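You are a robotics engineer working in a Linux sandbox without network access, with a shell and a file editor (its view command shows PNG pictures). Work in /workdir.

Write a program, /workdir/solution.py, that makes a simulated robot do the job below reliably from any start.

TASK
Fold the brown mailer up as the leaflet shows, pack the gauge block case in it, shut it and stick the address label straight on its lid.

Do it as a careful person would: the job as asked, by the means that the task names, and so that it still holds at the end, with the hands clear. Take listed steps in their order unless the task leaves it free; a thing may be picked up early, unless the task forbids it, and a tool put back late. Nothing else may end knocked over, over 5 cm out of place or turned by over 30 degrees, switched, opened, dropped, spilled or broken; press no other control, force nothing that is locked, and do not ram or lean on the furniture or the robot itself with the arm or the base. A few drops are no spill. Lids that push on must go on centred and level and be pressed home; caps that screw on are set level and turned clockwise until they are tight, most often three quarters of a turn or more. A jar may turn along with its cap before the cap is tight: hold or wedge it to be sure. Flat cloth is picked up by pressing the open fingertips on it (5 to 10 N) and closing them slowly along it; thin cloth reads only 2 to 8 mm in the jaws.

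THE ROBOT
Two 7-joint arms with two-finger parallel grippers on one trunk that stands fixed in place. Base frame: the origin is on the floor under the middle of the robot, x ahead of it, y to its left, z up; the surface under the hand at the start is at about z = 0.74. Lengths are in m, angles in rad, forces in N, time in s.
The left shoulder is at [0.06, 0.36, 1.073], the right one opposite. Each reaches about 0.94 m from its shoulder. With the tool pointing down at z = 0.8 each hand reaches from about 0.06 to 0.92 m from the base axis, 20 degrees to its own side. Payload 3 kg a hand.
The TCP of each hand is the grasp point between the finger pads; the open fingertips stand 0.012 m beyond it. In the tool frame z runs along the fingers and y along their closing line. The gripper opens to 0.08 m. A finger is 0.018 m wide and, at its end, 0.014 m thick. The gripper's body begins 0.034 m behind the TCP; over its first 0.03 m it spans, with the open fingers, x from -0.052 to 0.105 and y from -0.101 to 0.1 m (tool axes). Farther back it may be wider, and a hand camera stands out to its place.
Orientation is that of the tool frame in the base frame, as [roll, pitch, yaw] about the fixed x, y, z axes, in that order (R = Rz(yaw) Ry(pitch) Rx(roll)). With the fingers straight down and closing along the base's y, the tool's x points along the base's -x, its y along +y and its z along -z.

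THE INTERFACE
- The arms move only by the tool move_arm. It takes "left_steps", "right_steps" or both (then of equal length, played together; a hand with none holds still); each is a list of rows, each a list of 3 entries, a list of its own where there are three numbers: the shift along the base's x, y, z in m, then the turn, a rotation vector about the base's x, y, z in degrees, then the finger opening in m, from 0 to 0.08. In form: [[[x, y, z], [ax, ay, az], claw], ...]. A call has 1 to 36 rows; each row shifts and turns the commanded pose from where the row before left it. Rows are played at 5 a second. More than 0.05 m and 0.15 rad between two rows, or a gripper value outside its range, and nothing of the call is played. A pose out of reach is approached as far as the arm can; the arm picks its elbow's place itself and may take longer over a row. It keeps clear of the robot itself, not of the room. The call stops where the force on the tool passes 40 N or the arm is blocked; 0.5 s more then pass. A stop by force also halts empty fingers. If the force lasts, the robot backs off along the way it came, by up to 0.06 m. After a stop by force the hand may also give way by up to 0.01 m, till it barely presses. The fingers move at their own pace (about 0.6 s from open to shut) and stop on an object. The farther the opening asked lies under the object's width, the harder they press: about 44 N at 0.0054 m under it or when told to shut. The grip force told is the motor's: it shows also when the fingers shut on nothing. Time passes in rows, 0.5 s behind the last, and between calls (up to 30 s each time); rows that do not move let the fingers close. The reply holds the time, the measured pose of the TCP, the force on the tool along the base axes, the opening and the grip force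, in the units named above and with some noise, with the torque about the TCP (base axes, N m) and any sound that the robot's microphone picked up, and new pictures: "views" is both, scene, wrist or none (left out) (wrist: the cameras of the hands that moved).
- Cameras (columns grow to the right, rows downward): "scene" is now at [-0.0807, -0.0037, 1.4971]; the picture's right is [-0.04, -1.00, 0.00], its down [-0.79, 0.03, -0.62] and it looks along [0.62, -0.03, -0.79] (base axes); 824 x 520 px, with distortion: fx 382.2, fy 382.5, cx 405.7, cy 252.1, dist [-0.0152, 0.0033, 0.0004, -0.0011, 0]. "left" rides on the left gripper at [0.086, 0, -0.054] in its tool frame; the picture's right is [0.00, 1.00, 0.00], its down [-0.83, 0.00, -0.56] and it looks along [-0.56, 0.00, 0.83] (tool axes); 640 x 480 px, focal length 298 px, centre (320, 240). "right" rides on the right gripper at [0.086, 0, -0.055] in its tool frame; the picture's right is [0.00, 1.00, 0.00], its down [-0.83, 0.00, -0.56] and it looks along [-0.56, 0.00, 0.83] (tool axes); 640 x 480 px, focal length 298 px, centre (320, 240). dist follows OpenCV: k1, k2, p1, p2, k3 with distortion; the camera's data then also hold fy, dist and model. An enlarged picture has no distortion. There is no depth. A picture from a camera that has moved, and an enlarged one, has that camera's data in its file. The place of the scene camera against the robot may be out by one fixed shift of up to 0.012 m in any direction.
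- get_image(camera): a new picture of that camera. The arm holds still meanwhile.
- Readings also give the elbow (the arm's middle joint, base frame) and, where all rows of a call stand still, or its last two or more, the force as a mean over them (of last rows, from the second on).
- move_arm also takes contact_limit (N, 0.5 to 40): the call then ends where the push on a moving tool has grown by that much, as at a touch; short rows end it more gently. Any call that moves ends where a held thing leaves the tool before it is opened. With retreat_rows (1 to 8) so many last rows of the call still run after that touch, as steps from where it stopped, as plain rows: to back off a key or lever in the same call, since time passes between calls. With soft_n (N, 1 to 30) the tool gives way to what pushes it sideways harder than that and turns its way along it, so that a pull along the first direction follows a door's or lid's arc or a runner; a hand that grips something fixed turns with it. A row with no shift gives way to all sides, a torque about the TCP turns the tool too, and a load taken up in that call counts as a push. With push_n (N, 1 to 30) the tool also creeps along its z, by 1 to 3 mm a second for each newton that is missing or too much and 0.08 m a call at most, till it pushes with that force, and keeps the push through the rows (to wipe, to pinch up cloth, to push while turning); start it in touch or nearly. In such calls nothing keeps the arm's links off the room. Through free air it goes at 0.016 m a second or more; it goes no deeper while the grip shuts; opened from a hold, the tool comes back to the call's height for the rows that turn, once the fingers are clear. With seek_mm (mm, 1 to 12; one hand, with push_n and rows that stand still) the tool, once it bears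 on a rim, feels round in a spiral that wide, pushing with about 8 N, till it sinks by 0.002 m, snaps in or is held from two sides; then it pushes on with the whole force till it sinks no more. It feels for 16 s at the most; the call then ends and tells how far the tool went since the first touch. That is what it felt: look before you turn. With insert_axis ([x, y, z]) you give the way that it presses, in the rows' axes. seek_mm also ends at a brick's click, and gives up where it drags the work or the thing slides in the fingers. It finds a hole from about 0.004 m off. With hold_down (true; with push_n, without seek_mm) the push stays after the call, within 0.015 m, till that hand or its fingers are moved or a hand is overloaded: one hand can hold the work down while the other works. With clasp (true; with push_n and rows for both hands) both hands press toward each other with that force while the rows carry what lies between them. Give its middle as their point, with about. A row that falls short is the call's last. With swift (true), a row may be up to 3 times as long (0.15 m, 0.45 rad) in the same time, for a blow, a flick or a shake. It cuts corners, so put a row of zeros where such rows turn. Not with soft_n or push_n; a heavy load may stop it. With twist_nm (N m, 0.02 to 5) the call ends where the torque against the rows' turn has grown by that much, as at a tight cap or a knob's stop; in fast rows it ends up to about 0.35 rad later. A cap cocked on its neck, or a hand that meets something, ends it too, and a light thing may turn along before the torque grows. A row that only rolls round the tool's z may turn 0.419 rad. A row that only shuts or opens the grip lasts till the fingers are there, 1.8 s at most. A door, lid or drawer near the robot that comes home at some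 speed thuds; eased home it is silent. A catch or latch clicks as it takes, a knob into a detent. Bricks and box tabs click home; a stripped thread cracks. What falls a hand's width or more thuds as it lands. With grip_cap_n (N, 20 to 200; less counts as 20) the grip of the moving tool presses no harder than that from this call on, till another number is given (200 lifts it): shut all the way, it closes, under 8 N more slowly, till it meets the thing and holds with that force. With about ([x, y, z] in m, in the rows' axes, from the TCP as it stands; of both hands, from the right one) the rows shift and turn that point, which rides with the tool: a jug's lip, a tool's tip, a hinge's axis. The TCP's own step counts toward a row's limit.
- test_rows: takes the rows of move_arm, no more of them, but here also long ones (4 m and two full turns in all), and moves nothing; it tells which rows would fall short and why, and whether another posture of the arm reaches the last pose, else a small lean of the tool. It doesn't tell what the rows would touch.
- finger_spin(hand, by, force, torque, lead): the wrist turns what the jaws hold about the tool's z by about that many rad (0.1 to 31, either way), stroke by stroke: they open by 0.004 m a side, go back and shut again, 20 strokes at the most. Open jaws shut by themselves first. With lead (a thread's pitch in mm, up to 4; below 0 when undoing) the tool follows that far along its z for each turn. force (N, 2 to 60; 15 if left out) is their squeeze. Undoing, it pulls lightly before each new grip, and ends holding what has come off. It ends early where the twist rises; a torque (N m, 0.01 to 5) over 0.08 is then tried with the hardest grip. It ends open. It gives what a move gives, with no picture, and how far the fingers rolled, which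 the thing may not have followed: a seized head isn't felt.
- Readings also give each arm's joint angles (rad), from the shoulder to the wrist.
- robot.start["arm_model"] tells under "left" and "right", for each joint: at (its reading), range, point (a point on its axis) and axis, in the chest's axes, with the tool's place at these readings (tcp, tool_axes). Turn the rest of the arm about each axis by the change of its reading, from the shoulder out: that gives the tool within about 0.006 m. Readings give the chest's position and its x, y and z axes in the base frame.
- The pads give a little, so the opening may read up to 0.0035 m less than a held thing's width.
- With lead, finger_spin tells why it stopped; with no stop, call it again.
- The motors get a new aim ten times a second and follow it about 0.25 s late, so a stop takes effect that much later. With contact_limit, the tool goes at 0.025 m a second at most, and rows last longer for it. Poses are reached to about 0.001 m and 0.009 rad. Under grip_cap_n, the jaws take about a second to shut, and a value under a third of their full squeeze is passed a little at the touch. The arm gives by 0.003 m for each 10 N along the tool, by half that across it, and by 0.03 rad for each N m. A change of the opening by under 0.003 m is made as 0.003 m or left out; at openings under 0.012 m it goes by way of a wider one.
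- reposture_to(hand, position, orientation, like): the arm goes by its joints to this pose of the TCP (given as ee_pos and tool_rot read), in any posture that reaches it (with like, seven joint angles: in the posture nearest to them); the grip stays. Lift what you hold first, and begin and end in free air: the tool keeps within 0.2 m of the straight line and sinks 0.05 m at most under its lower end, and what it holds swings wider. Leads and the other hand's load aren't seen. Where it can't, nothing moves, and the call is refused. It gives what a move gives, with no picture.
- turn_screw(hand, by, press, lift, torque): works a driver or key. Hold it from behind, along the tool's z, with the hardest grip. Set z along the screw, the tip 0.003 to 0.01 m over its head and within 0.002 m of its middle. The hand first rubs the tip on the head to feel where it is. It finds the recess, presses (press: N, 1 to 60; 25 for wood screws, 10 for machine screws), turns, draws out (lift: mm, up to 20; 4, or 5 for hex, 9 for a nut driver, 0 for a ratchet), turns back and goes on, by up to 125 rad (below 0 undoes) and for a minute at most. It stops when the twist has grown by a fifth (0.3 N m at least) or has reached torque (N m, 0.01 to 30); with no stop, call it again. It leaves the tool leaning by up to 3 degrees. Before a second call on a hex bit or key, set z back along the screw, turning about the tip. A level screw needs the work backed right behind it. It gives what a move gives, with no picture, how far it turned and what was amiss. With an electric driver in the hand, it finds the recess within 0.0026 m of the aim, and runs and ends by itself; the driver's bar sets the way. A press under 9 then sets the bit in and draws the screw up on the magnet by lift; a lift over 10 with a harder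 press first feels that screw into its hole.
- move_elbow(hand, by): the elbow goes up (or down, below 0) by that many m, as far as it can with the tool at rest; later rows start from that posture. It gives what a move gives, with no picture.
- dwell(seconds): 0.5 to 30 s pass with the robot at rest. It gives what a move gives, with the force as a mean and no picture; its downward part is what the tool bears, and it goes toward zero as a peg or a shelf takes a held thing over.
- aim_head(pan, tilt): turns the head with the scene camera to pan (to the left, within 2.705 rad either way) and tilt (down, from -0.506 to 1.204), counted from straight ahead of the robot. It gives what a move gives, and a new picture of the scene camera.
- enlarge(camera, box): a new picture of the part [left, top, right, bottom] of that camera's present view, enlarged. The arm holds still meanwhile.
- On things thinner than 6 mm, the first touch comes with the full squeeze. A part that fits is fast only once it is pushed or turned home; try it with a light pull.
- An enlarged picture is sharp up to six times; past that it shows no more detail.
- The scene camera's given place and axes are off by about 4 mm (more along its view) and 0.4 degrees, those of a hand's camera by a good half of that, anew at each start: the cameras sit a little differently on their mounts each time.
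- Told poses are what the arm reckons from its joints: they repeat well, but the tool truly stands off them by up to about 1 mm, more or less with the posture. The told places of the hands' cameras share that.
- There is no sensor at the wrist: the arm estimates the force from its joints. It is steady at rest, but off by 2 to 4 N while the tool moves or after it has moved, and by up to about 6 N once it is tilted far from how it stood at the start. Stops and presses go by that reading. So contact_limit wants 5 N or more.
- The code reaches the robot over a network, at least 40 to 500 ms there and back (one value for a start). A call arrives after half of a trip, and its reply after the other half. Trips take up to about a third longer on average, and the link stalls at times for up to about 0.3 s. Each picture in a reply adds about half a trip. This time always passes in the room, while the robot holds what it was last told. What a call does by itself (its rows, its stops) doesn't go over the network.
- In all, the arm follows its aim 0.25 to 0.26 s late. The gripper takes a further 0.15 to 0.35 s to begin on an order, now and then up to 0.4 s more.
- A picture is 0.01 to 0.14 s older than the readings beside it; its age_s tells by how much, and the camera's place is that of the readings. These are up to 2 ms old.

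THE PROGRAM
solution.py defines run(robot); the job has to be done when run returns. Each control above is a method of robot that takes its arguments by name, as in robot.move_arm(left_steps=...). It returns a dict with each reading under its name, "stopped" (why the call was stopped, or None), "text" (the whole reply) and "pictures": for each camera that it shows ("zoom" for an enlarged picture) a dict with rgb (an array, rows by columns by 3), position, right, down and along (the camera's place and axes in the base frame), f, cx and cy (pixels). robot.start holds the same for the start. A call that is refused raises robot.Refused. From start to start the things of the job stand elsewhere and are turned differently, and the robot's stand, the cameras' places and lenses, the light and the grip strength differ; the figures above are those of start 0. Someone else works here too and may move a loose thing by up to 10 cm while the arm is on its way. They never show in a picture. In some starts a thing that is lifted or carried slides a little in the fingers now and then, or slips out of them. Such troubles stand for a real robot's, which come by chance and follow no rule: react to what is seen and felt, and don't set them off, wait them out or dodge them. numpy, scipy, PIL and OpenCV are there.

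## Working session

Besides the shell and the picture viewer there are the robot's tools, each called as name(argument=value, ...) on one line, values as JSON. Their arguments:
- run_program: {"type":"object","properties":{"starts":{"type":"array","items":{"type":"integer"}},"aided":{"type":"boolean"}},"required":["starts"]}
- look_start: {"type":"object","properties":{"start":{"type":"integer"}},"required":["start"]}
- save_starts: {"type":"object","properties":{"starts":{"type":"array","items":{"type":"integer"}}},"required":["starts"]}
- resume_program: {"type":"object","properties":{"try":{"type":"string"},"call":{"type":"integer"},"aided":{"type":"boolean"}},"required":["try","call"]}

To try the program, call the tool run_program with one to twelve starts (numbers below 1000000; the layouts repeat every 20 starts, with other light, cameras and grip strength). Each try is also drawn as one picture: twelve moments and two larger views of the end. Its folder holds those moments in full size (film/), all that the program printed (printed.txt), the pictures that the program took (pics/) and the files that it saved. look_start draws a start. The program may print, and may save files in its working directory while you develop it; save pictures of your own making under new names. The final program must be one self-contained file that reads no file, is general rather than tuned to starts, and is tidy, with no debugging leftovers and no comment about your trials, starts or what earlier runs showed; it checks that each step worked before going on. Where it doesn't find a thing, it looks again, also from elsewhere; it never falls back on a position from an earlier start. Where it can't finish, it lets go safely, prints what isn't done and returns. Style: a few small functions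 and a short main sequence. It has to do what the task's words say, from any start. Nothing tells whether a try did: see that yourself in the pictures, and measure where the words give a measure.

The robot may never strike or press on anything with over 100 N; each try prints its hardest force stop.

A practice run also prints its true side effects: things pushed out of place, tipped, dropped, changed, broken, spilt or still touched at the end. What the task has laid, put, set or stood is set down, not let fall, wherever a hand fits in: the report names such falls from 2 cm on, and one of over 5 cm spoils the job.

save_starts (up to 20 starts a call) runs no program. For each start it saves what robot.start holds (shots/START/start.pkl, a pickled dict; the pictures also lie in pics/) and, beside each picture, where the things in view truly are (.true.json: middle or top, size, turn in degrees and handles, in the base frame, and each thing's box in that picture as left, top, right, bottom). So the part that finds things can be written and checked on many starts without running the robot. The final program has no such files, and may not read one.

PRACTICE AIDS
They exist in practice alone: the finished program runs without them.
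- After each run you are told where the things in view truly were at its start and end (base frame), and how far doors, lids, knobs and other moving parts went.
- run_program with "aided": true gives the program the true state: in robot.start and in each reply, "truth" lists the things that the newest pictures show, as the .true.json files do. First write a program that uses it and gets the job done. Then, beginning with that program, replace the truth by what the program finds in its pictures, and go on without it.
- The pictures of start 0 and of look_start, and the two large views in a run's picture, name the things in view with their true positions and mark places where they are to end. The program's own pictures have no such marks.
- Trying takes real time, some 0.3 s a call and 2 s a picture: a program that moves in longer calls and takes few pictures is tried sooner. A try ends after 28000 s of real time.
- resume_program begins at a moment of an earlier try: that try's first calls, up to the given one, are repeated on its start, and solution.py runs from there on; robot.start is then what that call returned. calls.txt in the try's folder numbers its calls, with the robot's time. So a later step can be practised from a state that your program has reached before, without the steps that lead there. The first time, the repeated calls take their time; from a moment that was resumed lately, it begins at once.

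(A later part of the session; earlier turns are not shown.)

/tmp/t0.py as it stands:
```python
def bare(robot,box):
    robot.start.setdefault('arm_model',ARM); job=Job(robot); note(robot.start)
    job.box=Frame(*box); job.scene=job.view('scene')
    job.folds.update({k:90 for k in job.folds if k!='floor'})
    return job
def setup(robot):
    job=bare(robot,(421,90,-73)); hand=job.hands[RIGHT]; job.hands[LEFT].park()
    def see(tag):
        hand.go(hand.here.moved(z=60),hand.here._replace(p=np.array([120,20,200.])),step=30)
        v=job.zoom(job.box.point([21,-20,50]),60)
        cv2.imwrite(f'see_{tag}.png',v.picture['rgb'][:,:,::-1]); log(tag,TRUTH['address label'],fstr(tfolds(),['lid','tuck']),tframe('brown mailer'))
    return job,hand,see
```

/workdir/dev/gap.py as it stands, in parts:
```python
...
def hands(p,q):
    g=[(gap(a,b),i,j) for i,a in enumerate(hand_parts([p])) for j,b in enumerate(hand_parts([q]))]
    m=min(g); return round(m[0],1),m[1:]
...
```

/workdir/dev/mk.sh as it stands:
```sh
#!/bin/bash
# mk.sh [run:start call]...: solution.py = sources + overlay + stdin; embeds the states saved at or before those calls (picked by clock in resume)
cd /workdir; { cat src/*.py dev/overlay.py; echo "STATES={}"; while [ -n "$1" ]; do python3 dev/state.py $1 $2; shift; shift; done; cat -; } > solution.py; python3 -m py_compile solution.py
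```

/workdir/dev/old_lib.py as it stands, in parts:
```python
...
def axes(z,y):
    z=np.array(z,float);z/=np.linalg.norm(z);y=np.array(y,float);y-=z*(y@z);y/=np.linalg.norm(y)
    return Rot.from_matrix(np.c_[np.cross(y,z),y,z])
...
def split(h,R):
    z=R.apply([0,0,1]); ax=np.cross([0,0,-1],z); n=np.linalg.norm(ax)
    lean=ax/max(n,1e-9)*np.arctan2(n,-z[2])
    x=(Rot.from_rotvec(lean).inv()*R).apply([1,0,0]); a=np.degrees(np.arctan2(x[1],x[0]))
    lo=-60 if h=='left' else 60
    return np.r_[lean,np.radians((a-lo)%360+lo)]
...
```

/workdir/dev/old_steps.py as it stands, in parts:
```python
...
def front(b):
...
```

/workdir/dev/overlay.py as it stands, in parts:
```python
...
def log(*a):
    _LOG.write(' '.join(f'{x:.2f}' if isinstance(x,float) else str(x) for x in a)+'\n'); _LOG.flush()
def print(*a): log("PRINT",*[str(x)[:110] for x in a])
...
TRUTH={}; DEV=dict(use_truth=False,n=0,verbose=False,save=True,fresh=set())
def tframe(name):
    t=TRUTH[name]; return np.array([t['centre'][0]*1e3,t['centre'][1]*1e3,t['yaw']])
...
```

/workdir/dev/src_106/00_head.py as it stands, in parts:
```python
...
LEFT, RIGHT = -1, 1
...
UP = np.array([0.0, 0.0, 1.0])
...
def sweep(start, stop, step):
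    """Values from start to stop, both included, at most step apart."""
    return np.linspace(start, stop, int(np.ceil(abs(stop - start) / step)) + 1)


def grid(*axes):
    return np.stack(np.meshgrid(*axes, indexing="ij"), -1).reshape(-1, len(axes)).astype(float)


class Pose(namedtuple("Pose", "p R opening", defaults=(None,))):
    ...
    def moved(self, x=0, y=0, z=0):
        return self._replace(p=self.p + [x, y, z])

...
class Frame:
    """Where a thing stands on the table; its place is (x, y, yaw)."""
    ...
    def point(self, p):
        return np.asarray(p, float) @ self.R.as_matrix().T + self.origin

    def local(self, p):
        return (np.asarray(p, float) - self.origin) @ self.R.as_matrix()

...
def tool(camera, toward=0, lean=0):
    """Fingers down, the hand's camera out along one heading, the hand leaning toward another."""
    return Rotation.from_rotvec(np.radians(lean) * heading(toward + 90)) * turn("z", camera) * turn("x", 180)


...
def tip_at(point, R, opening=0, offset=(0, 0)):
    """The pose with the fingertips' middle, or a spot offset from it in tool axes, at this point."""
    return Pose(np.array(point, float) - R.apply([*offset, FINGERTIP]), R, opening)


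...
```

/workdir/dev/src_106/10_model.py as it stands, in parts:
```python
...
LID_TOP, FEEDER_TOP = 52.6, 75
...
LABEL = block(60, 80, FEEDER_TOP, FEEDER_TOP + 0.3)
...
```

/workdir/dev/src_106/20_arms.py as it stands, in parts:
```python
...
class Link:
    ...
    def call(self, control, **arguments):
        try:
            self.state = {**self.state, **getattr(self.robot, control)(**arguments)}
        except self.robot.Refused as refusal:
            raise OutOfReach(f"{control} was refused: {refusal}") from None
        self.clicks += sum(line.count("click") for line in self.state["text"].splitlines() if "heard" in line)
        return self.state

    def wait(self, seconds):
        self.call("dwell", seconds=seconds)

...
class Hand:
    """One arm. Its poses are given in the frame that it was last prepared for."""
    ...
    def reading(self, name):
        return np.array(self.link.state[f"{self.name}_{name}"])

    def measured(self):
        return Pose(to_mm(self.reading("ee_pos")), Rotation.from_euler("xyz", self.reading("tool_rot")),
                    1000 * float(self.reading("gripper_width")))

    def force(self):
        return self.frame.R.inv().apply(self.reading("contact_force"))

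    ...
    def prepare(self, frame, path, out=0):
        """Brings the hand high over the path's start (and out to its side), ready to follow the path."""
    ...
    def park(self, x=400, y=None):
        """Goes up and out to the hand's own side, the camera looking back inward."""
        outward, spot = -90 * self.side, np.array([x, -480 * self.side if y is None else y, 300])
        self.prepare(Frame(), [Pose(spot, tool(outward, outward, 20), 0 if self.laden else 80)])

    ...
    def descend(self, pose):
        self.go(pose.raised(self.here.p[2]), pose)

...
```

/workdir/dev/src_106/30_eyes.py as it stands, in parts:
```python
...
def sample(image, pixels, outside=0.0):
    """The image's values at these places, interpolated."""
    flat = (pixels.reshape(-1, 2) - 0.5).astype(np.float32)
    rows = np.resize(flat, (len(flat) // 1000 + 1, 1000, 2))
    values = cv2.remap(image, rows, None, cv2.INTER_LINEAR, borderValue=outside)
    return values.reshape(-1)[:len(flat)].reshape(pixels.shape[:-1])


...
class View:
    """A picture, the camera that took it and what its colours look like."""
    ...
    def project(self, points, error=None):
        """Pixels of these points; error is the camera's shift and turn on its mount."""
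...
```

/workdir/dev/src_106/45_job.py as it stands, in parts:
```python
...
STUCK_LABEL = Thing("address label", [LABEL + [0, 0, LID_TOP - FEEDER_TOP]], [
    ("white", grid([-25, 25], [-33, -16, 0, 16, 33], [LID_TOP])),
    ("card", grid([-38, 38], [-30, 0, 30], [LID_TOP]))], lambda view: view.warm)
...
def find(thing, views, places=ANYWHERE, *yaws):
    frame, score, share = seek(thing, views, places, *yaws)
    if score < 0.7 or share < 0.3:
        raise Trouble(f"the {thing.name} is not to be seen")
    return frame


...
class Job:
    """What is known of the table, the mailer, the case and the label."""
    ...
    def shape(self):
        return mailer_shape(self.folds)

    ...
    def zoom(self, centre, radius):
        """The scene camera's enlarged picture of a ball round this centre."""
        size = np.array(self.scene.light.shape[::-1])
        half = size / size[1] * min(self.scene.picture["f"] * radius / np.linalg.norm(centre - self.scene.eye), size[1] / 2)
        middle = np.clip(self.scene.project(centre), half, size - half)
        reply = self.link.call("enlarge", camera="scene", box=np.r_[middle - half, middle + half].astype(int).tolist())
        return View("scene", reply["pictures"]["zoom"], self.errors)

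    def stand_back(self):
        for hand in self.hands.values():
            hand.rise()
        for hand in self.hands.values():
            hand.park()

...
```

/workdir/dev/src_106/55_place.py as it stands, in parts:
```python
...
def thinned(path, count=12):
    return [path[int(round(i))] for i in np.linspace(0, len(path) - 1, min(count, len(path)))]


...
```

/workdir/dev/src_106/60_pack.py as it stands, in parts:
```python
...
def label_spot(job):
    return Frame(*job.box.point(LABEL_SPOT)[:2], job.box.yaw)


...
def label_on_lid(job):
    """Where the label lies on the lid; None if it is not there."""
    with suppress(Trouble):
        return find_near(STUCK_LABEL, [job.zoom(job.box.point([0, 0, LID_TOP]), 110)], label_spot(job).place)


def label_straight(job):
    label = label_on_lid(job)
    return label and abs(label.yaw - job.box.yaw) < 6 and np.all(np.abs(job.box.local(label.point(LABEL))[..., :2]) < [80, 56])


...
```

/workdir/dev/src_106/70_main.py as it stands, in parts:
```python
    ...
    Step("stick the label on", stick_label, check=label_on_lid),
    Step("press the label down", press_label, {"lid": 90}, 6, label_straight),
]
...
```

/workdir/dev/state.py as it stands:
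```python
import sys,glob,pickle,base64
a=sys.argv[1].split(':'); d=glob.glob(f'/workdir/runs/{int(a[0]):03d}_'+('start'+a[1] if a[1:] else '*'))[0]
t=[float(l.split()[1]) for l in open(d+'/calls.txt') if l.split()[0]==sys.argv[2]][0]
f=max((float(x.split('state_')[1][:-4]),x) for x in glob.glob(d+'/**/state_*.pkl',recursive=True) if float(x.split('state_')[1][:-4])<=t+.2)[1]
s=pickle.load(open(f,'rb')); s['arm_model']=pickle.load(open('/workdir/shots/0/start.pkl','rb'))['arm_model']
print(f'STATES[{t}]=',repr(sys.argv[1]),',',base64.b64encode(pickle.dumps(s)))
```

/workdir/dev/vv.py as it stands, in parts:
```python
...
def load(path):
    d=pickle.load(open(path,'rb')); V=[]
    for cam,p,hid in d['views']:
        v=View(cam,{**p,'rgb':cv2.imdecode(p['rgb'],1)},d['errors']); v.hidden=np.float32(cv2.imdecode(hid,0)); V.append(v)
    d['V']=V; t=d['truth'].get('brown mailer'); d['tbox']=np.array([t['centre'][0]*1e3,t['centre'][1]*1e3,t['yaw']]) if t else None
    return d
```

```bash
cd /workdir && cat > dev/shadow.py <<'E'
import json,numpy as np,glob,sys
for f in sorted(glob.glob('src/*.py')): exec(open(f).read())
def pic(f):
    c=json.load(open(f[:-4]+'.json')); c['rgb']=cv2.imread(f)[:,:,::-1].copy(); return c
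err={'scene':np.zeros(6)}
for r in sys.argv[1:]:
  for d in sorted(glob.glob(f'runs/{r}_start*')):
    z=sorted(glob.glob(d+'/pics/*_zoom.png'),key=lambda f:int(f.split('/')[-1].split('_')[0])); out=[]
    for f in (z[-4],z[-1]):
        view=View('scene',pic(f),err)
        ray=view.axes[2]+view.axes[0]*(view.light.shape[1]/2-view.picture['cx'])/view.picture['f']+view.axes[1]*(view.light.shape[0]/2-view.picture['cy'])/view.picture['f']
        c=view.eye+ray*(LID_TOP-view.eye[2])/ray[2]
        try: label=find(STUCK_LABEL,[view],c[:2]+grid(*[sweep(-42,42,6)]*2),sweep(-125,-55,5))
        except Trouble: out.append('none'); continue
        lines=np.array([sample(view.light, view.project(label.point(grid(sweep(-26, 26, 1), [y], [LID_TOP])))) for y in sweep(-43, -38, 0.5)])
        lid=sample(view.light, view.project(label.point(grid([-38,38], sweep(-30,30,5), [LID_TOP])))).mean()
        out.append('%.2f/%.2f'%(np.percentile(lines,80,axis=1).min()-lid,np.median(lines,axis=1).min()-lid))
    print(d[-3:],*out,end=' | ')
E
python3 dev/shadow.py 104 106 107
```

```text
200 0.50/0.48 0.49/0.47 | 201 -0.01/-0.03 0.60/0.59 | 202 -0.02/-0.03 0.47/0.46 | 203 0.40/0.37 0.38/0.35 | 204 -0.01/-0.04 -0.02/-0.05 | 205 0.44/0.40 0.42/0.38 | 206 0.30/0.20 0.30/0.19 | 207 0.34/0.32 0.30/0.27 | 208 0.15/0.05 0.14/-0.01 | 209 -0.01/-0.03 -0.01/-0.04 | 210 0.47/0.47 -0.03/-0.08 | 211 0.03/0.01 0.22/0.18 | 212 -0.00/-0.01 -0.01/-0.02 | 213 0.24/0.20 0.23/0.20 | 214 0.64/0.63 0.63/0.63 | 215 -0.04/-0.12 -0.05/-0.13 | 216 -0.11/-0.18 -0.09/-0.19 | 217 0.02/0.01 0.01/0.00 | 218 0.01/-0.01 0.01/-0.01 | 219 0.49/0.48 0.47/0.45 | 220 0.02/0.01 0.02/0.00 | 221 0.29/0.26 0.25/0.22 | 227 0.03/0.00 -0.01/-0.02 | 228 -0.01/-0.02 -0.01/-0.03 | 240 0.00/-0.01 0.00/-0.01 | 242 0.03/0.01 0.52/0.50 | 243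 -0.87/-0.90 -0.87/-0.91 | 244 0.49/0.29 0.46/0.24 | 245 0.01/-0.01 0.00/-0.01 | 246 -0.01/-0.02 0.52/0.50 | 
```

```bash
cd /workdir && python3 - <<'E'
p='src/60_pack.py'; s=open(p).read()
a=s.index('def label_straight(job):')
s=s[:a]+'''def throws_shadow(job, label):
    """Whether a dark line runs along the label's near end, as it does when that end stands off the lid."""
    view = job.zoom(label.point(LID_TOP * UP), 110)

    def light(xs, ys):
        return np.median(sample(view.light, view.project(label.point(grid(xs, ys, [LID_TOP])))))

    return min(light(sweep(-26, 26, 1), [y]) for y in sweep(-43, -38, 0.5)) < light([-38, 38], sweep(-30, 30, 5)) - 0.5


def label_straight_and_flat(job):
    label = label_on_lid(job)
    if label and abs(label.yaw - job.box.yaw) < 6:
        return np.all(np.abs(job.box.local(label.point(LABEL))[..., :2]) < [80, 56]) and not throws_shadow(job, label)


def press_label(job):
    """Presses the label on spot by spot; the fingertips rock on each, since the shut lid slopes toward the front."""
    hand, middle = job.hands[RIGHT], job.box.local((label_on_lid(job) or label_spot(job)).origin)
    spots = np.maximum(middle[:2] + grid([-19, 0, 19], [27, 9, -9, -27]), [-65, -34])
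    dab = [(15, 3), (9, 3), (4, 3), *[(0, tilt) for tilt in (3, 3, 0, 0, 3, 6, 6, 3, 3)], (15, 3)]
    path = [tip_at((x, y, LID_TOP - 3 - 0.05 * (52.5 - y) + z), tool(0, 270, tilt)) for x, y in spots for z, tilt in dab]
    job.prepare({hand: thinned(path)})
    hand.descend(path[0])
    hand.go(*path, step=15)


'''
open(p,'w').write(s)
p='src/70_main.py'; s=open(p).read()
s=s.replace('6, label_straight),','6, label_straight_and_flat),'); open(p,'w').write(s)
E
cat > /tmp/t.py <<'E'
make_room=lambda *a:None
def run(robot):
    job,hand,see=setup(robot); hand.park()
    l=label_on_lid(job); log('label',job.box.local(l.origin),'shadow',throws_shadow(job,l),'ok',label_straight_and_flat(job))
    Job.confirm=lambda *a:None
    _go=Hand.go
    def go(self,*poses,**k):
        if len(poses)<100: return _go(self,*poses,**k)
        free=self.force()
        for i in range(0,len(poses),13):
            if i in (0,39,52,91,143):
                _go(self,*poses[i:i+10],**k); log(poses[i+9].p,self.force()-free); _go(self,*poses[i+10:i+13],**k)
            else: _go(self,*poses[i:i+13],**k)
    Hand.go=go
    press_label(job); Hand.go=_go
    see('1'); hand.park()
    l=label_on_lid(job); log('label',job.box.local(l.origin),'shadow',throws_shadow(job,l),'ok',label_straight_and_flat(job))
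E
cat /tmp/arm.txt /tmp/t0.py /tmp/t.py | bash dev/mk.sh
```

```text
(no output)
```

resume_program(try="107_start243", call=723, aided=true)

```text
start 243: the program crashed; ended at 1247 s after 6 calls; force stops 0; side effects: none; picture: runs/110_start243/film.png
truly, at the start (base frame, m): brown mailer middle [0.439, 0.055, 0.741], turned -91.0 degrees; gauge block case middle [0.638, -0.16, 0.752], turned 154.0 degrees; brown mailer inside top [0.443, 0.055, 0.743], turned -91.0 degrees; address label middle [0.587, 0.318, 0.815], turned -95.0 degrees; label feeder middle [0.629, 0.314, 0.777], turned -95.0 degrees; large round plug gauge middle [0.592, -0.357, 0.786], turned -90.0 degrees; triangle plug gauge middle [0.536, -0.357, 0.786], turned -90.0 degrees; brown mailer right lid wing middle [0.591, -0.043, 0.741], turned to 0.0 degrees (shut 90.0, open 0.0); brown mailer left inner wall middle [0.442, 0.223, 0.741], turned to 0.0 degrees (shut 90.0, open 0.0); brown mailer right back ear middle [0.512, -0.054, 0.741], turned to 0.0 degrees (shut 90.0, open 0.0); small round plug gauge middle [0.48, -0.357, 0.786], turned -90.0 degrees; brown mailer left back ear middle [0.516, 0.161, 0.741], turned to 0.0 degrees (shut 90.0, open 0.0); brown mailer left wall top middle [0.441, 0.196, 0.741], turned to 0.0 degrees (shut 90.0, open 0.0); brown mailer left lid wing middle [0.594, 0.146, 0.741], turned to 0.0 degrees (shut 90.0, open 0.0); brown mailer left outer wall middle [0.441, 0.168, 0.741], turned to -0.0 degrees (shut 90.0, open 0.0); mailer leaflet middle [0.859, -0.003, 0.873], turned -83.0 degrees
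truly, at the end (base frame, m): brown mailer middle [0.421, 0.09, 0.741], turned -73.0 degrees; address label middle [0.422, 0.068, 0.791], turned -73.0 degrees; square plug gauge middle [0.424, -0.357, 0.786], turned -90.0 degrees; small round plug gauge middle [0.48, -0.357, 0.786], turned -90.0 degrees; valve block middle [0.498, -0.512, 0.753], turned -90.0 degrees; triangle plug gauge middle [0.536, -0.357, 0.786], turned -90.0 degrees; gauge holder middle [0.508, -0.357, 0.748], turned -90.0 degrees; large round plug gauge middle [0.592, -0.357, 0.786], turned -90.0 degrees; label feeder middle [0.629, 0.314, 0.777], turned -95.0 degrees; brown mailer left wall top middle [0.396, 0.172, 0.791], turned to 84.0 degrees (shut 90.0, open 0.0); brown mailer left outer wall middle [0.395, 0.175, 0.766], turned to 89.4 degrees (shut 90.0, open 0.0); brown mailer left inner wall middle [0.397, 0.168, 0.767], turned to 95.1 degrees (shut 90.0, open 0.0); brown mailer left lid wing middle [0.399, 0.164, 0.77], turned to 90.2 degrees (shut 90.0, open 0.0); brown mailer left front ear middle [0.367, 0.163, 0.765], turned to 89.4 degrees (shut 90.0, open 0.0)
truly, parts that move: brown mailer right lid wing turns from 90 (shut) to 0 (open) degrees: 0 at the start, 0 to 90.8 on the way, 90.8 at the end; brown mailer left inner wall turns from 90 (shut) to 0 (open) degrees: 0 at the start, 0 to 95.1 on the way, 95.1 at the end; brown mailer right back ear turns from 90 (shut) to 0 (open) degrees: 0 at the start, 0 to 0 on the way, 0 at the end; brown mailer left back ear turns from 90 (shut) to 0 (open) degrees: 0 at the start, 0 to 0 on the way, 0 at the end; brown mailer left wall top turns from 90 (shut) to 0 (open) degrees: 0 at the start, 0 to 84 on the way, 84 at the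 end; brown mailer left lid wing turns from 90 (shut) to 0 (open) degrees: 0 at the start, 0 to 90.2 on the way, 90.2 at the end; brown mailer left outer wall turns from 90 (shut) to 0 (open) degrees: -0 at the start, -0 to 89.4 on the way, 89.4 at the end; brown mailer right wall top turns from 90 (shut) to 0 (open) degrees: 86.7 at the start, 86.7 to 86.7 on the way, 86.7 at the end
Traceback (most recent call last):
  File "solution.py", line 2061, in run
    l=label_on_lid(job); log('label',job.box.local(l.origin),'shadow',throws_shadow(job,l),'ok',label_straight_and_flat(job))
  File "solution.py", line 1994, in label_on_lid
    log('   label on lid',F and (job.box.local(F.origin)[:2],round(F.yaw-job.box.yaw,1))); END(job); return F
                                                                                           ~~~^^^^^
  File "solution.py", line 2020, in END
    log('END',*[x for n in('address label','gauge block case') for x in (n[:5],B.local(to_mm(TRUTH[n]['centre'])),dpl(tframe(n),B.place,180)[2],TRUTH[n].get('tilt'))],fstr(tfolds(),['lid','tuck','front','back']))
                                                                                             ~~~~~^^^
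KeyError: 'gauge block case'
```

```bash
cd /workdir && cp dev/final_107.py solution.py; cut -c1-250 runs/110_start243/log.txt; cat runs/110_start243/printed.txt | tail
```

```text
   label on lid (array([23.3, -3.6]), np.float64(-0.3))
  File "solution.py", line 2061, in run
    l=label_on_lid(job); log('label',job.box.local(l.origin),'shadow',throws_shadow(job,l),'ok',label_straight_and_flat(job))
  File "solution.py", line 1994, in label_on_lid
    log('   label on lid',F and (job.box.local(F.origin)[:2],round(F.yaw-job.box.yaw,1))); END(job); return F
                                                                                           ~~~^^^^^
  File "solution.py", line 2020, in END
    log('END',*[x for n in('address label','gauge block case') for x in (n[:5],B.local(to_mm(TRUTH[n]['centre'])),dpl(tframe(n),B.place,180)[2],TRUTH[n].get('tilt'))],fstr(tfolds(),['lid','tuck','front','back']))
                                                                                             ~~~~~^^^
KeyError: 'gauge block case'
```

```bash
cd /workdir && (cat /tmp/arm.txt /tmp/t0.py /tmp/t.py; echo 'END=lambda *a:None') | bash dev/mk.sh
```

```text
(no output)
```

resume_program(try="107_start243", call=723, aided=true)

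```text
start 243: the program ran to its end; ended at 1312 s after 43 calls; force stops 0; side effects: none; picture: runs/111_start243/film.png
truly, at the start (base frame, m): brown mailer middle [0.439, 0.055, 0.741], turned -91.0 degrees; gauge block case middle [0.638, -0.16, 0.752], turned 154.0 degrees; brown mailer inside top [0.443, 0.055, 0.743], turned -91.0 degrees; address label middle [0.587, 0.318, 0.815], turned -95.0 degrees; label feeder middle [0.629, 0.314, 0.777], turned -95.0 degrees; large round plug gauge middle [0.592, -0.357, 0.786], turned -90.0 degrees; triangle plug gauge middle [0.536, -0.357, 0.786], turned -90.0 degrees; brown mailer right lid wing middle [0.591, -0.043, 0.741], turned to 0.0 degrees (shut 90.0, open 0.0); brown mailer left inner wall middle [0.442, 0.223, 0.741], turned to 0.0 degrees (shut 90.0, open 0.0); brown mailer right back ear middle [0.512, -0.054, 0.741], turned to 0.0 degrees (shut 90.0, open 0.0); small round plug gauge middle [0.48, -0.357, 0.786], turned -90.0 degrees; brown mailer left back ear middle [0.516, 0.161, 0.741], turned to 0.0 degrees (shut 90.0, open 0.0); brown mailer left wall top middle [0.441, 0.196, 0.741], turned to 0.0 degrees (shut 90.0, open 0.0); brown mailer left lid wing middle [0.594, 0.146, 0.741], turned to 0.0 degrees (shut 90.0, open 0.0); brown mailer left outer wall middle [0.441, 0.168, 0.741], turned to -0.0 degrees (shut 90.0, open 0.0); mailer leaflet middle [0.859, -0.003, 0.873], turned -83.0 degrees
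truly, at the end (base frame, m): brown mailer middle [0.422, 0.093, 0.741], turned -73.0 degrees; address label middle [0.423, 0.072, 0.791], turned -73.0 degrees; square plug gauge middle [0.424, -0.357, 0.786], turned -90.0 degrees; small round plug gauge middle [0.48, -0.357, 0.786], turned -90.0 degrees; valve block middle [0.498, -0.512, 0.753], turned -90.0 degrees; triangle plug gauge middle [0.536, -0.357, 0.786], turned -90.0 degrees; gauge holder middle [0.508, -0.357, 0.748], turned -90.0 degrees; large round plug gauge middle [0.592, -0.357, 0.786], turned -90.0 degrees; label feeder middle [0.629, 0.314, 0.777], turned -95.0 degrees; brown mailer left wall top middle [0.397, 0.175, 0.791], turned to 84.0 degrees (shut 90.0, open 0.0); brown mailer left outer wall middle [0.396, 0.178, 0.766], turned to 89.4 degrees (shut 90.0, open 0.0); brown mailer left inner wall middle [0.398, 0.171, 0.767], turned to 95.2 degrees (shut 90.0, open 0.0); brown mailer left lid wing middle [0.4, 0.167, 0.77], turned to 90.1 degrees (shut 90.0, open 0.0); brown mailer left front ear middle [0.368, 0.166, 0.765], turned to 89.4 degrees (shut 90.0, open 0.0)
truly, parts that move: brown mailer right lid wing turns from 90 (shut) to 0 (open) degrees: 0 at the start, 0 to 90.8 on the way, 90.7 at the end; brown mailer left inner wall turns from 90 (shut) to 0 (open) degrees: 0 at the start, 0 to 95.2 on the way, 95.2 at the end; brown mailer right back ear turns from 90 (shut) to 0 (open) degrees: 0 at the start, 0 to 0 on the way, 0 at the end; brown mailer left back ear turns from 90 (shut) to 0 (open) degrees: 0 at the start, 0 to 0 on the way, 0 at the end; brown mailer left wall top turns from 90 (shut) to 0 (open) degrees: 0 at the start, 0 to 84 on the way, 84 at the end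; brown mailer left lid wing turns from 90 (shut) to 0 (open) degrees: 0 at the start, 0 to 90.2 on the way, 90.1 at the end; brown mailer left outer wall turns from 90 (shut) to 0 (open) degrees: -0 at the start, -0 to 89.4 on the way, 89.4 at the end; brown mailer right wall top turns from 90 (shut) to 0 (open) degrees: 86.7 at the start, 86.6 to 86.7 on the way, 86.6 at the end
```

```bash
cd /workdir && cp dev/final_107.py solution.py; cut -c1-250 runs/111_start243/log.txt; cat runs/111_start243/printed.txt | tail -5
```

```text
   label on lid (array([23.3, -3.6]), np.float64(-0.2))
   label on lid (array([23.3, -3.6]), np.float64(-0.3))
label [23.3 -3.6  0. ] shadow True ok False
   label on lid (array([23.3, -3.6]), np.float64(-0.3))
[ 4.3 22.1 60.1] [ 1.7 -2.   6.5]
[  4.3 -31.9  57.4] [ 0.3 -2.   9.7]
[23.3 22.1 60.1] [-0.7  0.4  4.7]
[ 23.3 -31.9  57.4] [ 1.8 -2.  12. ]
[ 42.3 -31.9  57.4] [ 2.5 -1.3  9.6]
1 {'name': 'address label', 'centre': [0.423, 0.072, 0.791], 'size': [0.06, 0.08, 0.0], 'yaw': -73.0, 'tilt': 3, 'foot_top_z': [0.79, 0.792]} L=92 TF=88 [422.  93. -73.]
   label on lid (array([20.1, -1.6]), np.float64(-0.2))
   label on lid (array([20.1, -1.5]), np.float64(-0.2))
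label [20.1 -1.6  0. ] shadow True ok False
```

```bash
cd /workdir && cat > /tmp/t.py <<'E'
END=lambda *a:None
def run(robot):
    job,hand,see=setup(robot)
    at=lambda x,y,z,t=3: tip_at((x,y,z),tool(0,270,t))
    hand.prepare(job.box,[at(21,-31,45)])
    hand.descend(at(21,-31,62))
    def dab(x,y,z,t=3,n=3):
        hand.go(at(x,y,62,t),step=15); free=hand.force()
        hand.go(at(x,y,54,t),at(x,y,50,t),*[at(x,y,z,t)]*n,step=15); f=hand.force()-free; p=hand.frame.local(hand.measured().p)
        hand.go(at(x,y,62,t),at(x,y+30,90,t),step=15)
        job.view('right'); log((x,y,z,t),p,f,TRUTH['address label']['foot_top_z'],'address label' in DEV['fresh'],tframe('brown mailer'))
        return TRUTH['address label']['foot_top_z'][0]<.789
    for z in (49,47.5,46,45,44,43,42):
        if dab(21,-31,z): break
    for x,y,z in ((40,23,47),(40,-13,45),(40,-31,45),(2,-31,45),(21,5,46)): dab(x,y,z)
    see('1')
E
cat /tmp/arm.txt /tmp/t0.py /tmp/t.py | bash dev/mk.sh
```

```text
(no output)
```

resume_program(try="107_start243", call=723, aided=true)

```text
start 243: the program ran to its end; ended at 1279 s after 32 calls; force stops 0; side effects: none; picture: runs/112_start243/film.png
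truly, at the start (base frame, m): brown mailer middle [0.439, 0.055, 0.741], turned -91.0 degrees; gauge block case middle [0.638, -0.16, 0.752], turned 154.0 degrees; brown mailer inside top [0.443, 0.055, 0.743], turned -91.0 degrees; address label middle [0.587, 0.318, 0.815], turned -95.0 degrees; label feeder middle [0.629, 0.314, 0.777], turned -95.0 degrees; large round plug gauge middle [0.592, -0.357, 0.786], turned -90.0 degrees; triangle plug gauge middle [0.536, -0.357, 0.786], turned -90.0 degrees; brown mailer right lid wing middle [0.591, -0.043, 0.741], turned to 0.0 degrees (shut 90.0, open 0.0); brown mailer left inner wall middle [0.442, 0.223, 0.741], turned to 0.0 degrees (shut 90.0, open 0.0); brown mailer right back ear middle [0.512, -0.054, 0.741], turned to 0.0 degrees (shut 90.0, open 0.0); small round plug gauge middle [0.48, -0.357, 0.786], turned -90.0 degrees; brown mailer left back ear middle [0.516, 0.161, 0.741], turned to 0.0 degrees (shut 90.0, open 0.0); brown mailer left wall top middle [0.441, 0.196, 0.741], turned to 0.0 degrees (shut 90.0, open 0.0); brown mailer left lid wing middle [0.594, 0.146, 0.741], turned to 0.0 degrees (shut 90.0, open 0.0); brown mailer left outer wall middle [0.441, 0.168, 0.741], turned to -0.0 degrees (shut 90.0, open 0.0); mailer leaflet middle [0.859, -0.003, 0.873], turned -83.0 degrees
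truly, at the end (base frame, m): brown mailer middle [0.421, 0.09, 0.741], turned -73.0 degrees; address label middle [0.422, 0.068, 0.79], turned -73.0 degrees; brown mailer right wall top middle [0.445, 0.008, 0.791], turned to 86.7 degrees (shut 90.0, open 0.0); brown mailer right lid wing middle [0.443, 0.016, 0.77], turned to 90.8 degrees (shut 90.0, open 0.0); brown mailer right outer wall middle [0.446, 0.005, 0.766], turned to 89.4 degrees (shut 90.0, open 0.0); brown mailer right inner wall middle [0.444, 0.012, 0.767], turned to 92.5 degrees (shut 90.0, open 0.0); brown mailer right front ear middle [0.416, 0.0, 0.765], turned to 89.4 degrees (shut 90.0, open 0.0); brown mailer lid middle [0.421, 0.09, 0.788], turned to 91.5 degrees (shut 90.0, open 0.0); brown mailer back wall middle [0.471, 0.105, 0.766], turned to 91.2 degrees (shut 90.0, open 0.0); brown mailer tuck flap middle [0.373, 0.076, 0.765], turned to 87.9 degrees (shut 90.0, open 0.0); brown mailer front wall middle [0.37, 0.075, 0.766], turned to 89.3 degrees (shut 90.0, open 0.0); brown mailer left wall top middle [0.396, 0.172, 0.791], turned to 84.0 degrees (shut 90.0, open 0.0); brown mailer left lid wing middle [0.399, 0.164, 0.77], turned to 90.1 degrees (shut 90.0, open 0.0); brown mailer left inner wall middle [0.397, 0.168, 0.767], turned to 95.1 degrees (shut 90.0, open 0.0); brown mailer left outer wall middle [0.395, 0.175, 0.766], turned to 89.4 degrees (shut 90.0, open 0.0); small round plug gauge middle [0.48, -0.357, 0.786], turned -90.0 degrees
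truly, parts that move: brown mailer right lid wing turns from 90 (shut) to 0 (open) degrees: 0 at the start, 0 to 90.8 on the way, 90.8 at the end; brown mailer left inner wall turns from 90 (shut) to 0 (open) degrees: 0 at the start, 0 to 95.1 on the way, 95.1 at the end; brown mailer right back ear turns from 90 (shut) to 0 (open) degrees: 0 at the start, 0 to 89.5 on the way, 89.5 at the end; brown mailer left back ear turns from 90 (shut) to 0 (open) degrees: 0 at the start, 0 to 0 on the way, 0 at the end; brown mailer left wall top turns from 90 (shut) to 0 (open) degrees: 0 at the start, 0 to 84 on the way, 84 at the end; brown mailer left lid wing turns from 90 (shut) to 0 (open) degrees: 0 at the start, 0 to 90.2 on the way, 90.1 at the end; brown mailer left outer wall turns from 90 (shut) to 0 (open) degrees: -0 at the start, -0 to 89.4 on the way, 89.4 at the end; brown mailer right wall top turns from 90 (shut) to 0 (open) degrees: 86.7 at the start, 86.7 to 86.7 on the way, 86.7 at the end
```

```bash
cd /workdir && cp dev/final_107.py solution.py; cut -c1-250 runs/112_start243/log.txt; cat runs/112_start243/printed.txt | tail -5
```

```text
(21, -31, 49, 3) [ 20.4 -32.3  63. ] [ 3.2 -0.9  7.5] [0.787, 0.792] True [421.  90. -73.]
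(40, 23, 47, 3) [40.1 21.8 63.3] [ 5.7 -3.5 13.7] [0.787, 0.792] True [421.  90. -73.]
(40, -13, 45, 3) [ 40.2 -13.5  63.8] [ 3.4 -4.3 19. ] [0.787, 0.792] True [421.  90. -73.]
(40, -31, 45, 3) [ 40.7 -31.4  62.6] [ 6.8 -4.3 17.5] [0.787, 0.792] True [421.  90. -73.]
(2, -31, 45, 3) [  2.7 -31.8  62.8] [ 6.2 -2.1 17.5] [0.787, 0.792] True [421.  90. -73.]
(21, 5, 46, 3) [21.9  5.3 63.2] [ 3.9 -3.4 13.6] [0.787, 0.792] True [421.  90. -73.]
1 {'name': 'address label', 'centre': [0.422, 0.068, 0.79], 'size': [0.06, 0.08, 0.0], 'yaw': -73.0, 'tilt': 3, 'foot_top_z': [0.787, 0.792]} L=92 TF=88 [421.  90. -73.]
```

```bash
cd /workdir && cat > /tmp/t.py <<'E'
END=lambda *a:None
def run(robot):
    job,hand,see=setup(robot)
    at=lambda x,y,z,t=3: tip_at((x,y,z),tool(0,270,t))
    hand.prepare(job.box,[at(21,-31,45)])
    hand.descend(at(4,23,62))
    def dab(x,y):
        z0=LID_TOP - 3 - 0.05 * (52.5 - y)
        hand.go(*[at(x,y,z0+z,t) for z,t in [(15, 3), (9, 3), (4, 3), *[(0, tilt) for tilt in (3, 3, 0, 0, 3, 6, 6, 3, 3)], (15, 3)]],step=15)
        st=job.link.call('get_image',camera='right'); T=TRUTH['address label']
        log((x,y),hand.measured().opening,T['foot_top_z'],'address label' in DEV['fresh'],T['centre'],tframe('brown mailer'))
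    for x,y in np.array([23.3,-3.6])+grid([-19,0,19],[27,9,-9,-27]): dab(round(x,1),round(y,1))
    see('1')
E
cat /tmp/arm.txt /tmp/t0.py /tmp/t.py | bash dev/mk.sh
```

```text
(no output)
```

resume_program(try="107_start243", call=723, aided=true)

```text
start 243: the program ran to its end; ended at 1295 s after 32 calls; force stops 0; side effects: none; picture: runs/113_start243/film.png
truly, at the start (base frame, m): brown mailer middle [0.439, 0.055, 0.741], turned -91.0 degrees; gauge block case middle [0.638, -0.16, 0.752], turned 154.0 degrees; brown mailer inside top [0.443, 0.055, 0.743], turned -91.0 degrees; address label middle [0.587, 0.318, 0.815], turned -95.0 degrees; label feeder middle [0.629, 0.314, 0.777], turned -95.0 degrees; large round plug gauge middle [0.592, -0.357, 0.786], turned -90.0 degrees; triangle plug gauge middle [0.536, -0.357, 0.786], turned -90.0 degrees; brown mailer right lid wing middle [0.591, -0.043, 0.741], turned to 0.0 degrees (shut 90.0, open 0.0); brown mailer left inner wall middle [0.442, 0.223, 0.741], turned to 0.0 degrees (shut 90.0, open 0.0); brown mailer right back ear middle [0.512, -0.054, 0.741], turned to 0.0 degrees (shut 90.0, open 0.0); small round plug gauge middle [0.48, -0.357, 0.786], turned -90.0 degrees; brown mailer left back ear middle [0.516, 0.161, 0.741], turned to 0.0 degrees (shut 90.0, open 0.0); brown mailer left wall top middle [0.441, 0.196, 0.741], turned to 0.0 degrees (shut 90.0, open 0.0); brown mailer left lid wing middle [0.594, 0.146, 0.741], turned to 0.0 degrees (shut 90.0, open 0.0); brown mailer left outer wall middle [0.441, 0.168, 0.741], turned to -0.0 degrees (shut 90.0, open 0.0); mailer leaflet middle [0.859, -0.003, 0.873], turned -83.0 degrees
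truly, at the end (base frame, m): brown mailer middle [0.421, 0.091, 0.741], turned -74.0 degrees; address label middle [0.422, 0.07, 0.79], turned -73.0 degrees; brown mailer right wall top middle [0.445, 0.009, 0.791], turned to 86.6 degrees (shut 90.0, open 0.0); brown mailer right lid wing middle [0.443, 0.018, 0.77], turned to 90.7 degrees (shut 90.0, open 0.0); brown mailer right outer wall middle [0.446, 0.006, 0.766], turned to 89.4 degrees (shut 90.0, open 0.0); brown mailer right inner wall middle [0.444, 0.013, 0.767], turned to 92.5 degrees (shut 90.0, open 0.0); brown mailer right front ear middle [0.416, 0.001, 0.765], turned to 89.4 degrees (shut 90.0, open 0.0); brown mailer lid middle [0.422, 0.091, 0.788], turned to 91.5 degrees (shut 90.0, open 0.0); brown mailer back wall middle [0.471, 0.106, 0.766], turned to 91.2 degrees (shut 90.0, open 0.0); brown mailer tuck flap middle [0.373, 0.077, 0.765], turned to 87.9 degrees (shut 90.0, open 0.0); brown mailer front wall middle [0.37, 0.076, 0.766], turned to 89.4 degrees (shut 90.0, open 0.0); brown mailer left wall top middle [0.397, 0.173, 0.791], turned to 84.0 degrees (shut 90.0, open 0.0); brown mailer left lid wing middle [0.399, 0.165, 0.77], turned to 90.1 degrees (shut 90.0, open 0.0); brown mailer left inner wall middle [0.398, 0.169, 0.767], turned to 95.2 degrees (shut 90.0, open 0.0); brown mailer left outer wall middle [0.396, 0.176, 0.766], turned to 89.4 degrees (shut 90.0, open 0.0); small round plug gauge middle [0.48, -0.357, 0.786], turned -90.0 degrees
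truly, parts that move: brown mailer right lid wing turns from 90 (shut) to 0 (open) degrees: 0 at the start, 0 to 90.8 on the way, 90.7 at the end; brown mailer left inner wall turns from 90 (shut) to 0 (open) degrees: 0 at the start, 0 to 95.2 on the way, 95.2 at the end; brown mailer right back ear turns from 90 (shut) to 0 (open) degrees: 0 at the start, 0 to 89.5 on the way, 89.5 at the end; brown mailer left back ear turns from 90 (shut) to 0 (open) degrees: 0 at the start, 0 to 0 on the way, 0 at the end; brown mailer left wall top turns from 90 (shut) to 0 (open) degrees: 0 at the start, 0 to 84 on the way, 84 at the end; brown mailer left lid wing turns from 90 (shut) to 0 (open) degrees: 0 at the start, 0 to 90.2 on the way, 90.1 at the end; brown mailer left outer wall turns from 90 (shut) to 0 (open) degrees: -0 at the start, -0 to 89.4 on the way, 89.4 at the end; brown mailer right wall top turns from 90 (shut) to 0 (open) degrees: 86.7 at the start, 86.6 to 86.7 on the way, 86.6 at the end
```

```bash
cd /workdir && cp dev/final_107.py solution.py; cut -c1-250 runs/113_start243/log.txt; cat runs/113_start243/printed.txt | tail -5; grep -v "^$" runs/111_start243/calls.txt | tail -40 | tr '\n' ';'
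```

```text
(np.float64(4.3), np.float64(23.4)) 0.00 [0.79, 0.792] True [0.422, 0.068, 0.791] [421.  90. -73.]
(np.float64(4.3), np.float64(5.4)) 0.00 [0.79, 0.792] True [0.422, 0.068, 0.791] [421.  90. -73.]
(np.float64(4.3), np.float64(-12.6)) 0.00 [0.79, 0.793] True [0.422, 0.068, 0.791] [421.  90. -73.]
(np.float64(4.3), np.float64(-30.6)) 0.00 [0.787, 0.792] True [0.422, 0.069, 0.79] [421.  90. -73.]
(np.float64(23.3), np.float64(23.4)) 0.00 [0.787, 0.792] True [0.422, 0.069, 0.79] [421.  90. -73.]
(np.float64(23.3), np.float64(5.4)) 0.00 [0.787, 0.792] True [0.422, 0.069, 0.79] [421.  90. -73.]
(np.float64(23.3), np.float64(-12.6)) 0.00 [0.787, 0.792] True [0.422, 0.069, 0.79] [421.  90. -73.]
(np.float64(23.3), np.float64(-30.6)) 0.00 [0.787, 0.792] True [0.422, 0.069, 0.79] [421.  91. -73.]
(np.float64(42.3), np.float64(23.4)) 0.00 [0.787, 0.792] True [0.422, 0.069, 0.79] [421.  91. -73.]
(np.float64(42.3), np.float64(5.4)) 0.00 [0.787, 0.792] True [0.422, 0.069, 0.79] [421.  91. -73.]
(np.float64(42.3), np.float64(-12.6)) 0.00 [0.787, 0.792] True [0.422, 0.069, 0.79] [421.  91. -74.]
(np.float64(42.3), np.float64(-30.6)) 0.00 [0.787, 0.792] True [0.422, 0.07, 0.79] [421.  91. -74.]
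1 {'name': 'address label', 'centre': [0.422, 0.07, 0.79], 'size': [0.06, 0.08, 0.0], 'yaw': -73.0, 'tilt': 3, 'foot_top_z': [0.787, 0.792]} L=92 TF=88 [421.  91. -74.]
727 1244.4 s move_arm;728 1247.0 s reposture_to;729 1247.0 s enlarge;730 1247.3 s enlarge;731 1247.6 s enlarge;732 1247.9 s enlarge;733 1248.2 s enlarge;734 1249.2 s move_arm;735 1250.0 s reposture_to;736 1251.5 s move_arm;737 1255.3 s reposture_to;738 1256.9 s move_arm;739 1257.0 s get_image;740 1258.2 s move_arm;741 1260.8 s move_arm;742 1262.0 s move_arm;743 1265.4 s move_arm;744 1268.8 s move_arm;745 1271.6 s move_arm;746 1272.9 s move_arm;747 1276.1 s move_arm;748 1277.3 s move_arm;749 1280.7 s move_arm;750 1284.1 s move_arm;751 1286.9 s move_arm;752 1288.1 s move_arm;753 1291.9 s move_arm;754 1295.3 s move_arm;755 1298.7 s move_arm;756 1301.5 s move_arm;757 1302.7 s move_arm;758 1304.5 s move_arm;759 1304.6 s enlarge;760 1305.8 s move_arm;761 1307.2 s move_arm;762 1310.5 s reposture_to;763 1310.6 s enlarge;764 1310.9 s enlarge;765 1311.2 s enlarge;766 1311.4 s enlarge;
```

```bash
cd /workdir && python3 - <<'E'
p='src/60_pack.py'; s=open(p).read()
a=s.index('def press_label(job):')
s=s[:a]+'''def press_label(job):
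    """Presses the label on spot by spot, the fingertips tilted as the shut lid slopes."""
    hand, middle = job.hands[RIGHT], job.box.local((label_on_lid(job) or label_spot(job)).origin)
    spots = np.maximum(middle[:2] + grid([-18, 18, 0], [27, 9, -9, -27]), [-65, -34])
    dabs = [tip_at((x, y, LID_TOP - 3.5 - 0.05 * (52.5 - y)), tool(0, 270, 3.5)) for x, y in spots]
    job.prepare({hand: dabs})
    hand.descend(dabs[0].moved(z=16))
    for dab in dabs:
        hand.go(*[dab.moved(z=z) for z in (15, 9, 4, 0, 0, 0, 0, 0, 4, 9, 15)], step=15)


'''
open(p,'w').write(s)
E
cat > /tmp/t.py <<'E'
END=lambda *a:None
make_room=lambda *a:None
def run(robot):
    job,hand,see=setup(robot); hand.park()
    Job.confirm=lambda *a:None
    for k in range(2):
        press_label(job); job.stand_back()
        ok=label_straight_and_flat(job); T=TRUTH['address label']; log('ok',ok,T['foot_top_z'],tframe('brown mailer'))
        job.box=Frame(*tframe('brown mailer'))
E
cat /tmp/arm.txt /tmp/t0.py /tmp/t.py | bash dev/mk.sh
```

```text
(no output)
```

resume_program(try="107_start243", call=723, aided=true)

```text
start 243: the program ran to its end; ended at 1360 s after 59 calls; force stops 0; side effects: none; picture: runs/114_start243/film.png
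truly, at the start (base frame, m): brown mailer middle [0.439, 0.055, 0.741], turned -91.0 degrees; gauge block case middle [0.638, -0.16, 0.752], turned 154.0 degrees; brown mailer inside top [0.443, 0.055, 0.743], turned -91.0 degrees; address label middle [0.587, 0.318, 0.815], turned -95.0 degrees; label feeder middle [0.629, 0.314, 0.777], turned -95.0 degrees; large round plug gauge middle [0.592, -0.357, 0.786], turned -90.0 degrees; triangle plug gauge middle [0.536, -0.357, 0.786], turned -90.0 degrees; brown mailer right lid wing middle [0.591, -0.043, 0.741], turned to 0.0 degrees (shut 90.0, open 0.0); brown mailer left inner wall middle [0.442, 0.223, 0.741], turned to 0.0 degrees (shut 90.0, open 0.0); brown mailer right back ear middle [0.512, -0.054, 0.741], turned to 0.0 degrees (shut 90.0, open 0.0); small round plug gauge middle [0.48, -0.357, 0.786], turned -90.0 degrees; brown mailer left back ear middle [0.516, 0.161, 0.741], turned to 0.0 degrees (shut 90.0, open 0.0); brown mailer left wall top middle [0.441, 0.196, 0.741], turned to 0.0 degrees (shut 90.0, open 0.0); brown mailer left lid wing middle [0.594, 0.146, 0.741], turned to 0.0 degrees (shut 90.0, open 0.0); brown mailer left outer wall middle [0.441, 0.168, 0.741], turned to -0.0 degrees (shut 90.0, open 0.0); mailer leaflet middle [0.859, -0.003, 0.873], turned -83.0 degrees
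truly, at the end (base frame, m): brown mailer middle [0.421, 0.091, 0.741], turned -73.0 degrees; address label middle [0.422, 0.07, 0.791], turned -73.0 degrees; square plug gauge middle [0.424, -0.357, 0.786], turned -90.0 degrees; small round plug gauge middle [0.48, -0.357, 0.786], turned -90.0 degrees; valve block middle [0.498, -0.512, 0.753], turned -90.0 degrees; triangle plug gauge middle [0.536, -0.357, 0.786], turned -90.0 degrees; gauge holder middle [0.508, -0.357, 0.748], turned -90.0 degrees; large round plug gauge middle [0.592, -0.357, 0.786], turned -90.0 degrees; label feeder middle [0.629, 0.314, 0.777], turned -95.0 degrees; brown mailer left wall top middle [0.397, 0.173, 0.791], turned to 83.9 degrees (shut 90.0, open 0.0); brown mailer left outer wall middle [0.396, 0.176, 0.766], turned to 89.4 degrees (shut 90.0, open 0.0); brown mailer left inner wall middle [0.398, 0.169, 0.767], turned to 95.2 degrees (shut 90.0, open 0.0); brown mailer left lid wing middle [0.399, 0.165, 0.77], turned to 90.1 degrees (shut 90.0, open 0.0); brown mailer left front ear middle [0.368, 0.164, 0.765], turned to 89.4 degrees (shut 90.0, open 0.0)
truly, parts that move: brown mailer right lid wing turns from 90 (shut) to 0 (open) degrees: 0 at the start, 0 to 90.8 on the way, 90.7 at the end; brown mailer left inner wall turns from 90 (shut) to 0 (open) degrees: 0 at the start, 0 to 95.2 on the way, 95.2 at the end; brown mailer right back ear turns from 90 (shut) to 0 (open) degrees: 0 at the start, 0 to 0 on the way, 0 at the end; brown mailer left back ear turns from 90 (shut) to 0 (open) degrees: 0 at the start, 0 to 0 on the way, 0 at the end; brown mailer left wall top turns from 90 (shut) to 0 (open) degrees: 0 at the start, 0 to 84 on the way, 83.9 at the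 end; brown mailer left lid wing turns from 90 (shut) to 0 (open) degrees: 0 at the start, 0 to 90.2 on the way, 90.1 at the end; brown mailer left outer wall turns from 90 (shut) to 0 (open) degrees: -0 at the start, -0 to 89.4 on the way, 89.4 at the end; brown mailer right wall top turns from 90 (shut) to 0 (open) degrees: 86.7 at the start, 86.6 to 86.7 on the way, 86.6 at the end
```

```bash
cd /workdir && cp dev/final_107.py solution.py; cut -c1-250 runs/114_start243/log.txt; cat runs/114_start243/printed.txt | tail -5
```

```text
   label on lid (array([23.3, -3.6]), np.float64(-0.3))
   label on lid (array([22.4, -2.9]), np.float64(-0.3))
ok False [0.79, 0.792] [421.  91. -73.]
   label on lid (array([23.4, -3.2]), np.float64(-0.3))
   label on lid (array([23.1, -3. ]), np.float64(-0.2))
ok False [0.79, 0.792] [421.  91. -73.]
```

```bash
cd /workdir && cat > /tmp/t.py <<'E'
END=lambda *a:None
make_room=lambda *a:None
def run(robot):
    job,hand,see=setup(robot); hand.park()
    Job.confirm=lambda *a:None
    _go=Hand.go
    def go(self,*poses,**k):
        if len(poses)!=11: return _go(self,*poses,**k)
        free=self.force()
        _go(self,*poses[:8],**k); m=self.measured(); f=self.force()-free
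        _go(self,*poses[8:],**k)
        job.link.call('get_image',camera='right'); T=TRUTH['address label']
        log(poses[5].p,self.frame.local(m.p),((self.frame.R*poses[5].R).inv()*m.R).as_rotvec(degrees=True),m.opening,f,T['foot_top_z'],'address label' in DEV['fresh'])
    Hand.go=go
    press_label(job); Hand.go=_go; log(hand.reading('joint angles'))
    for k in range(3):
        job.link.wait(4); job.link.call('get_image',camera='right'); log(TRUTH['address label']['foot_top_z'])
    job.stand_back()
    ok=label_straight_and_flat(job); T=TRUTH['address label']; log('ok',ok,T['foot_top_z'],tframe('brown mailer'))
E
cat /tmp/arm.txt /tmp/t0.py /tmp/t.py | bash dev/mk.sh
```

```text
(no output)
```

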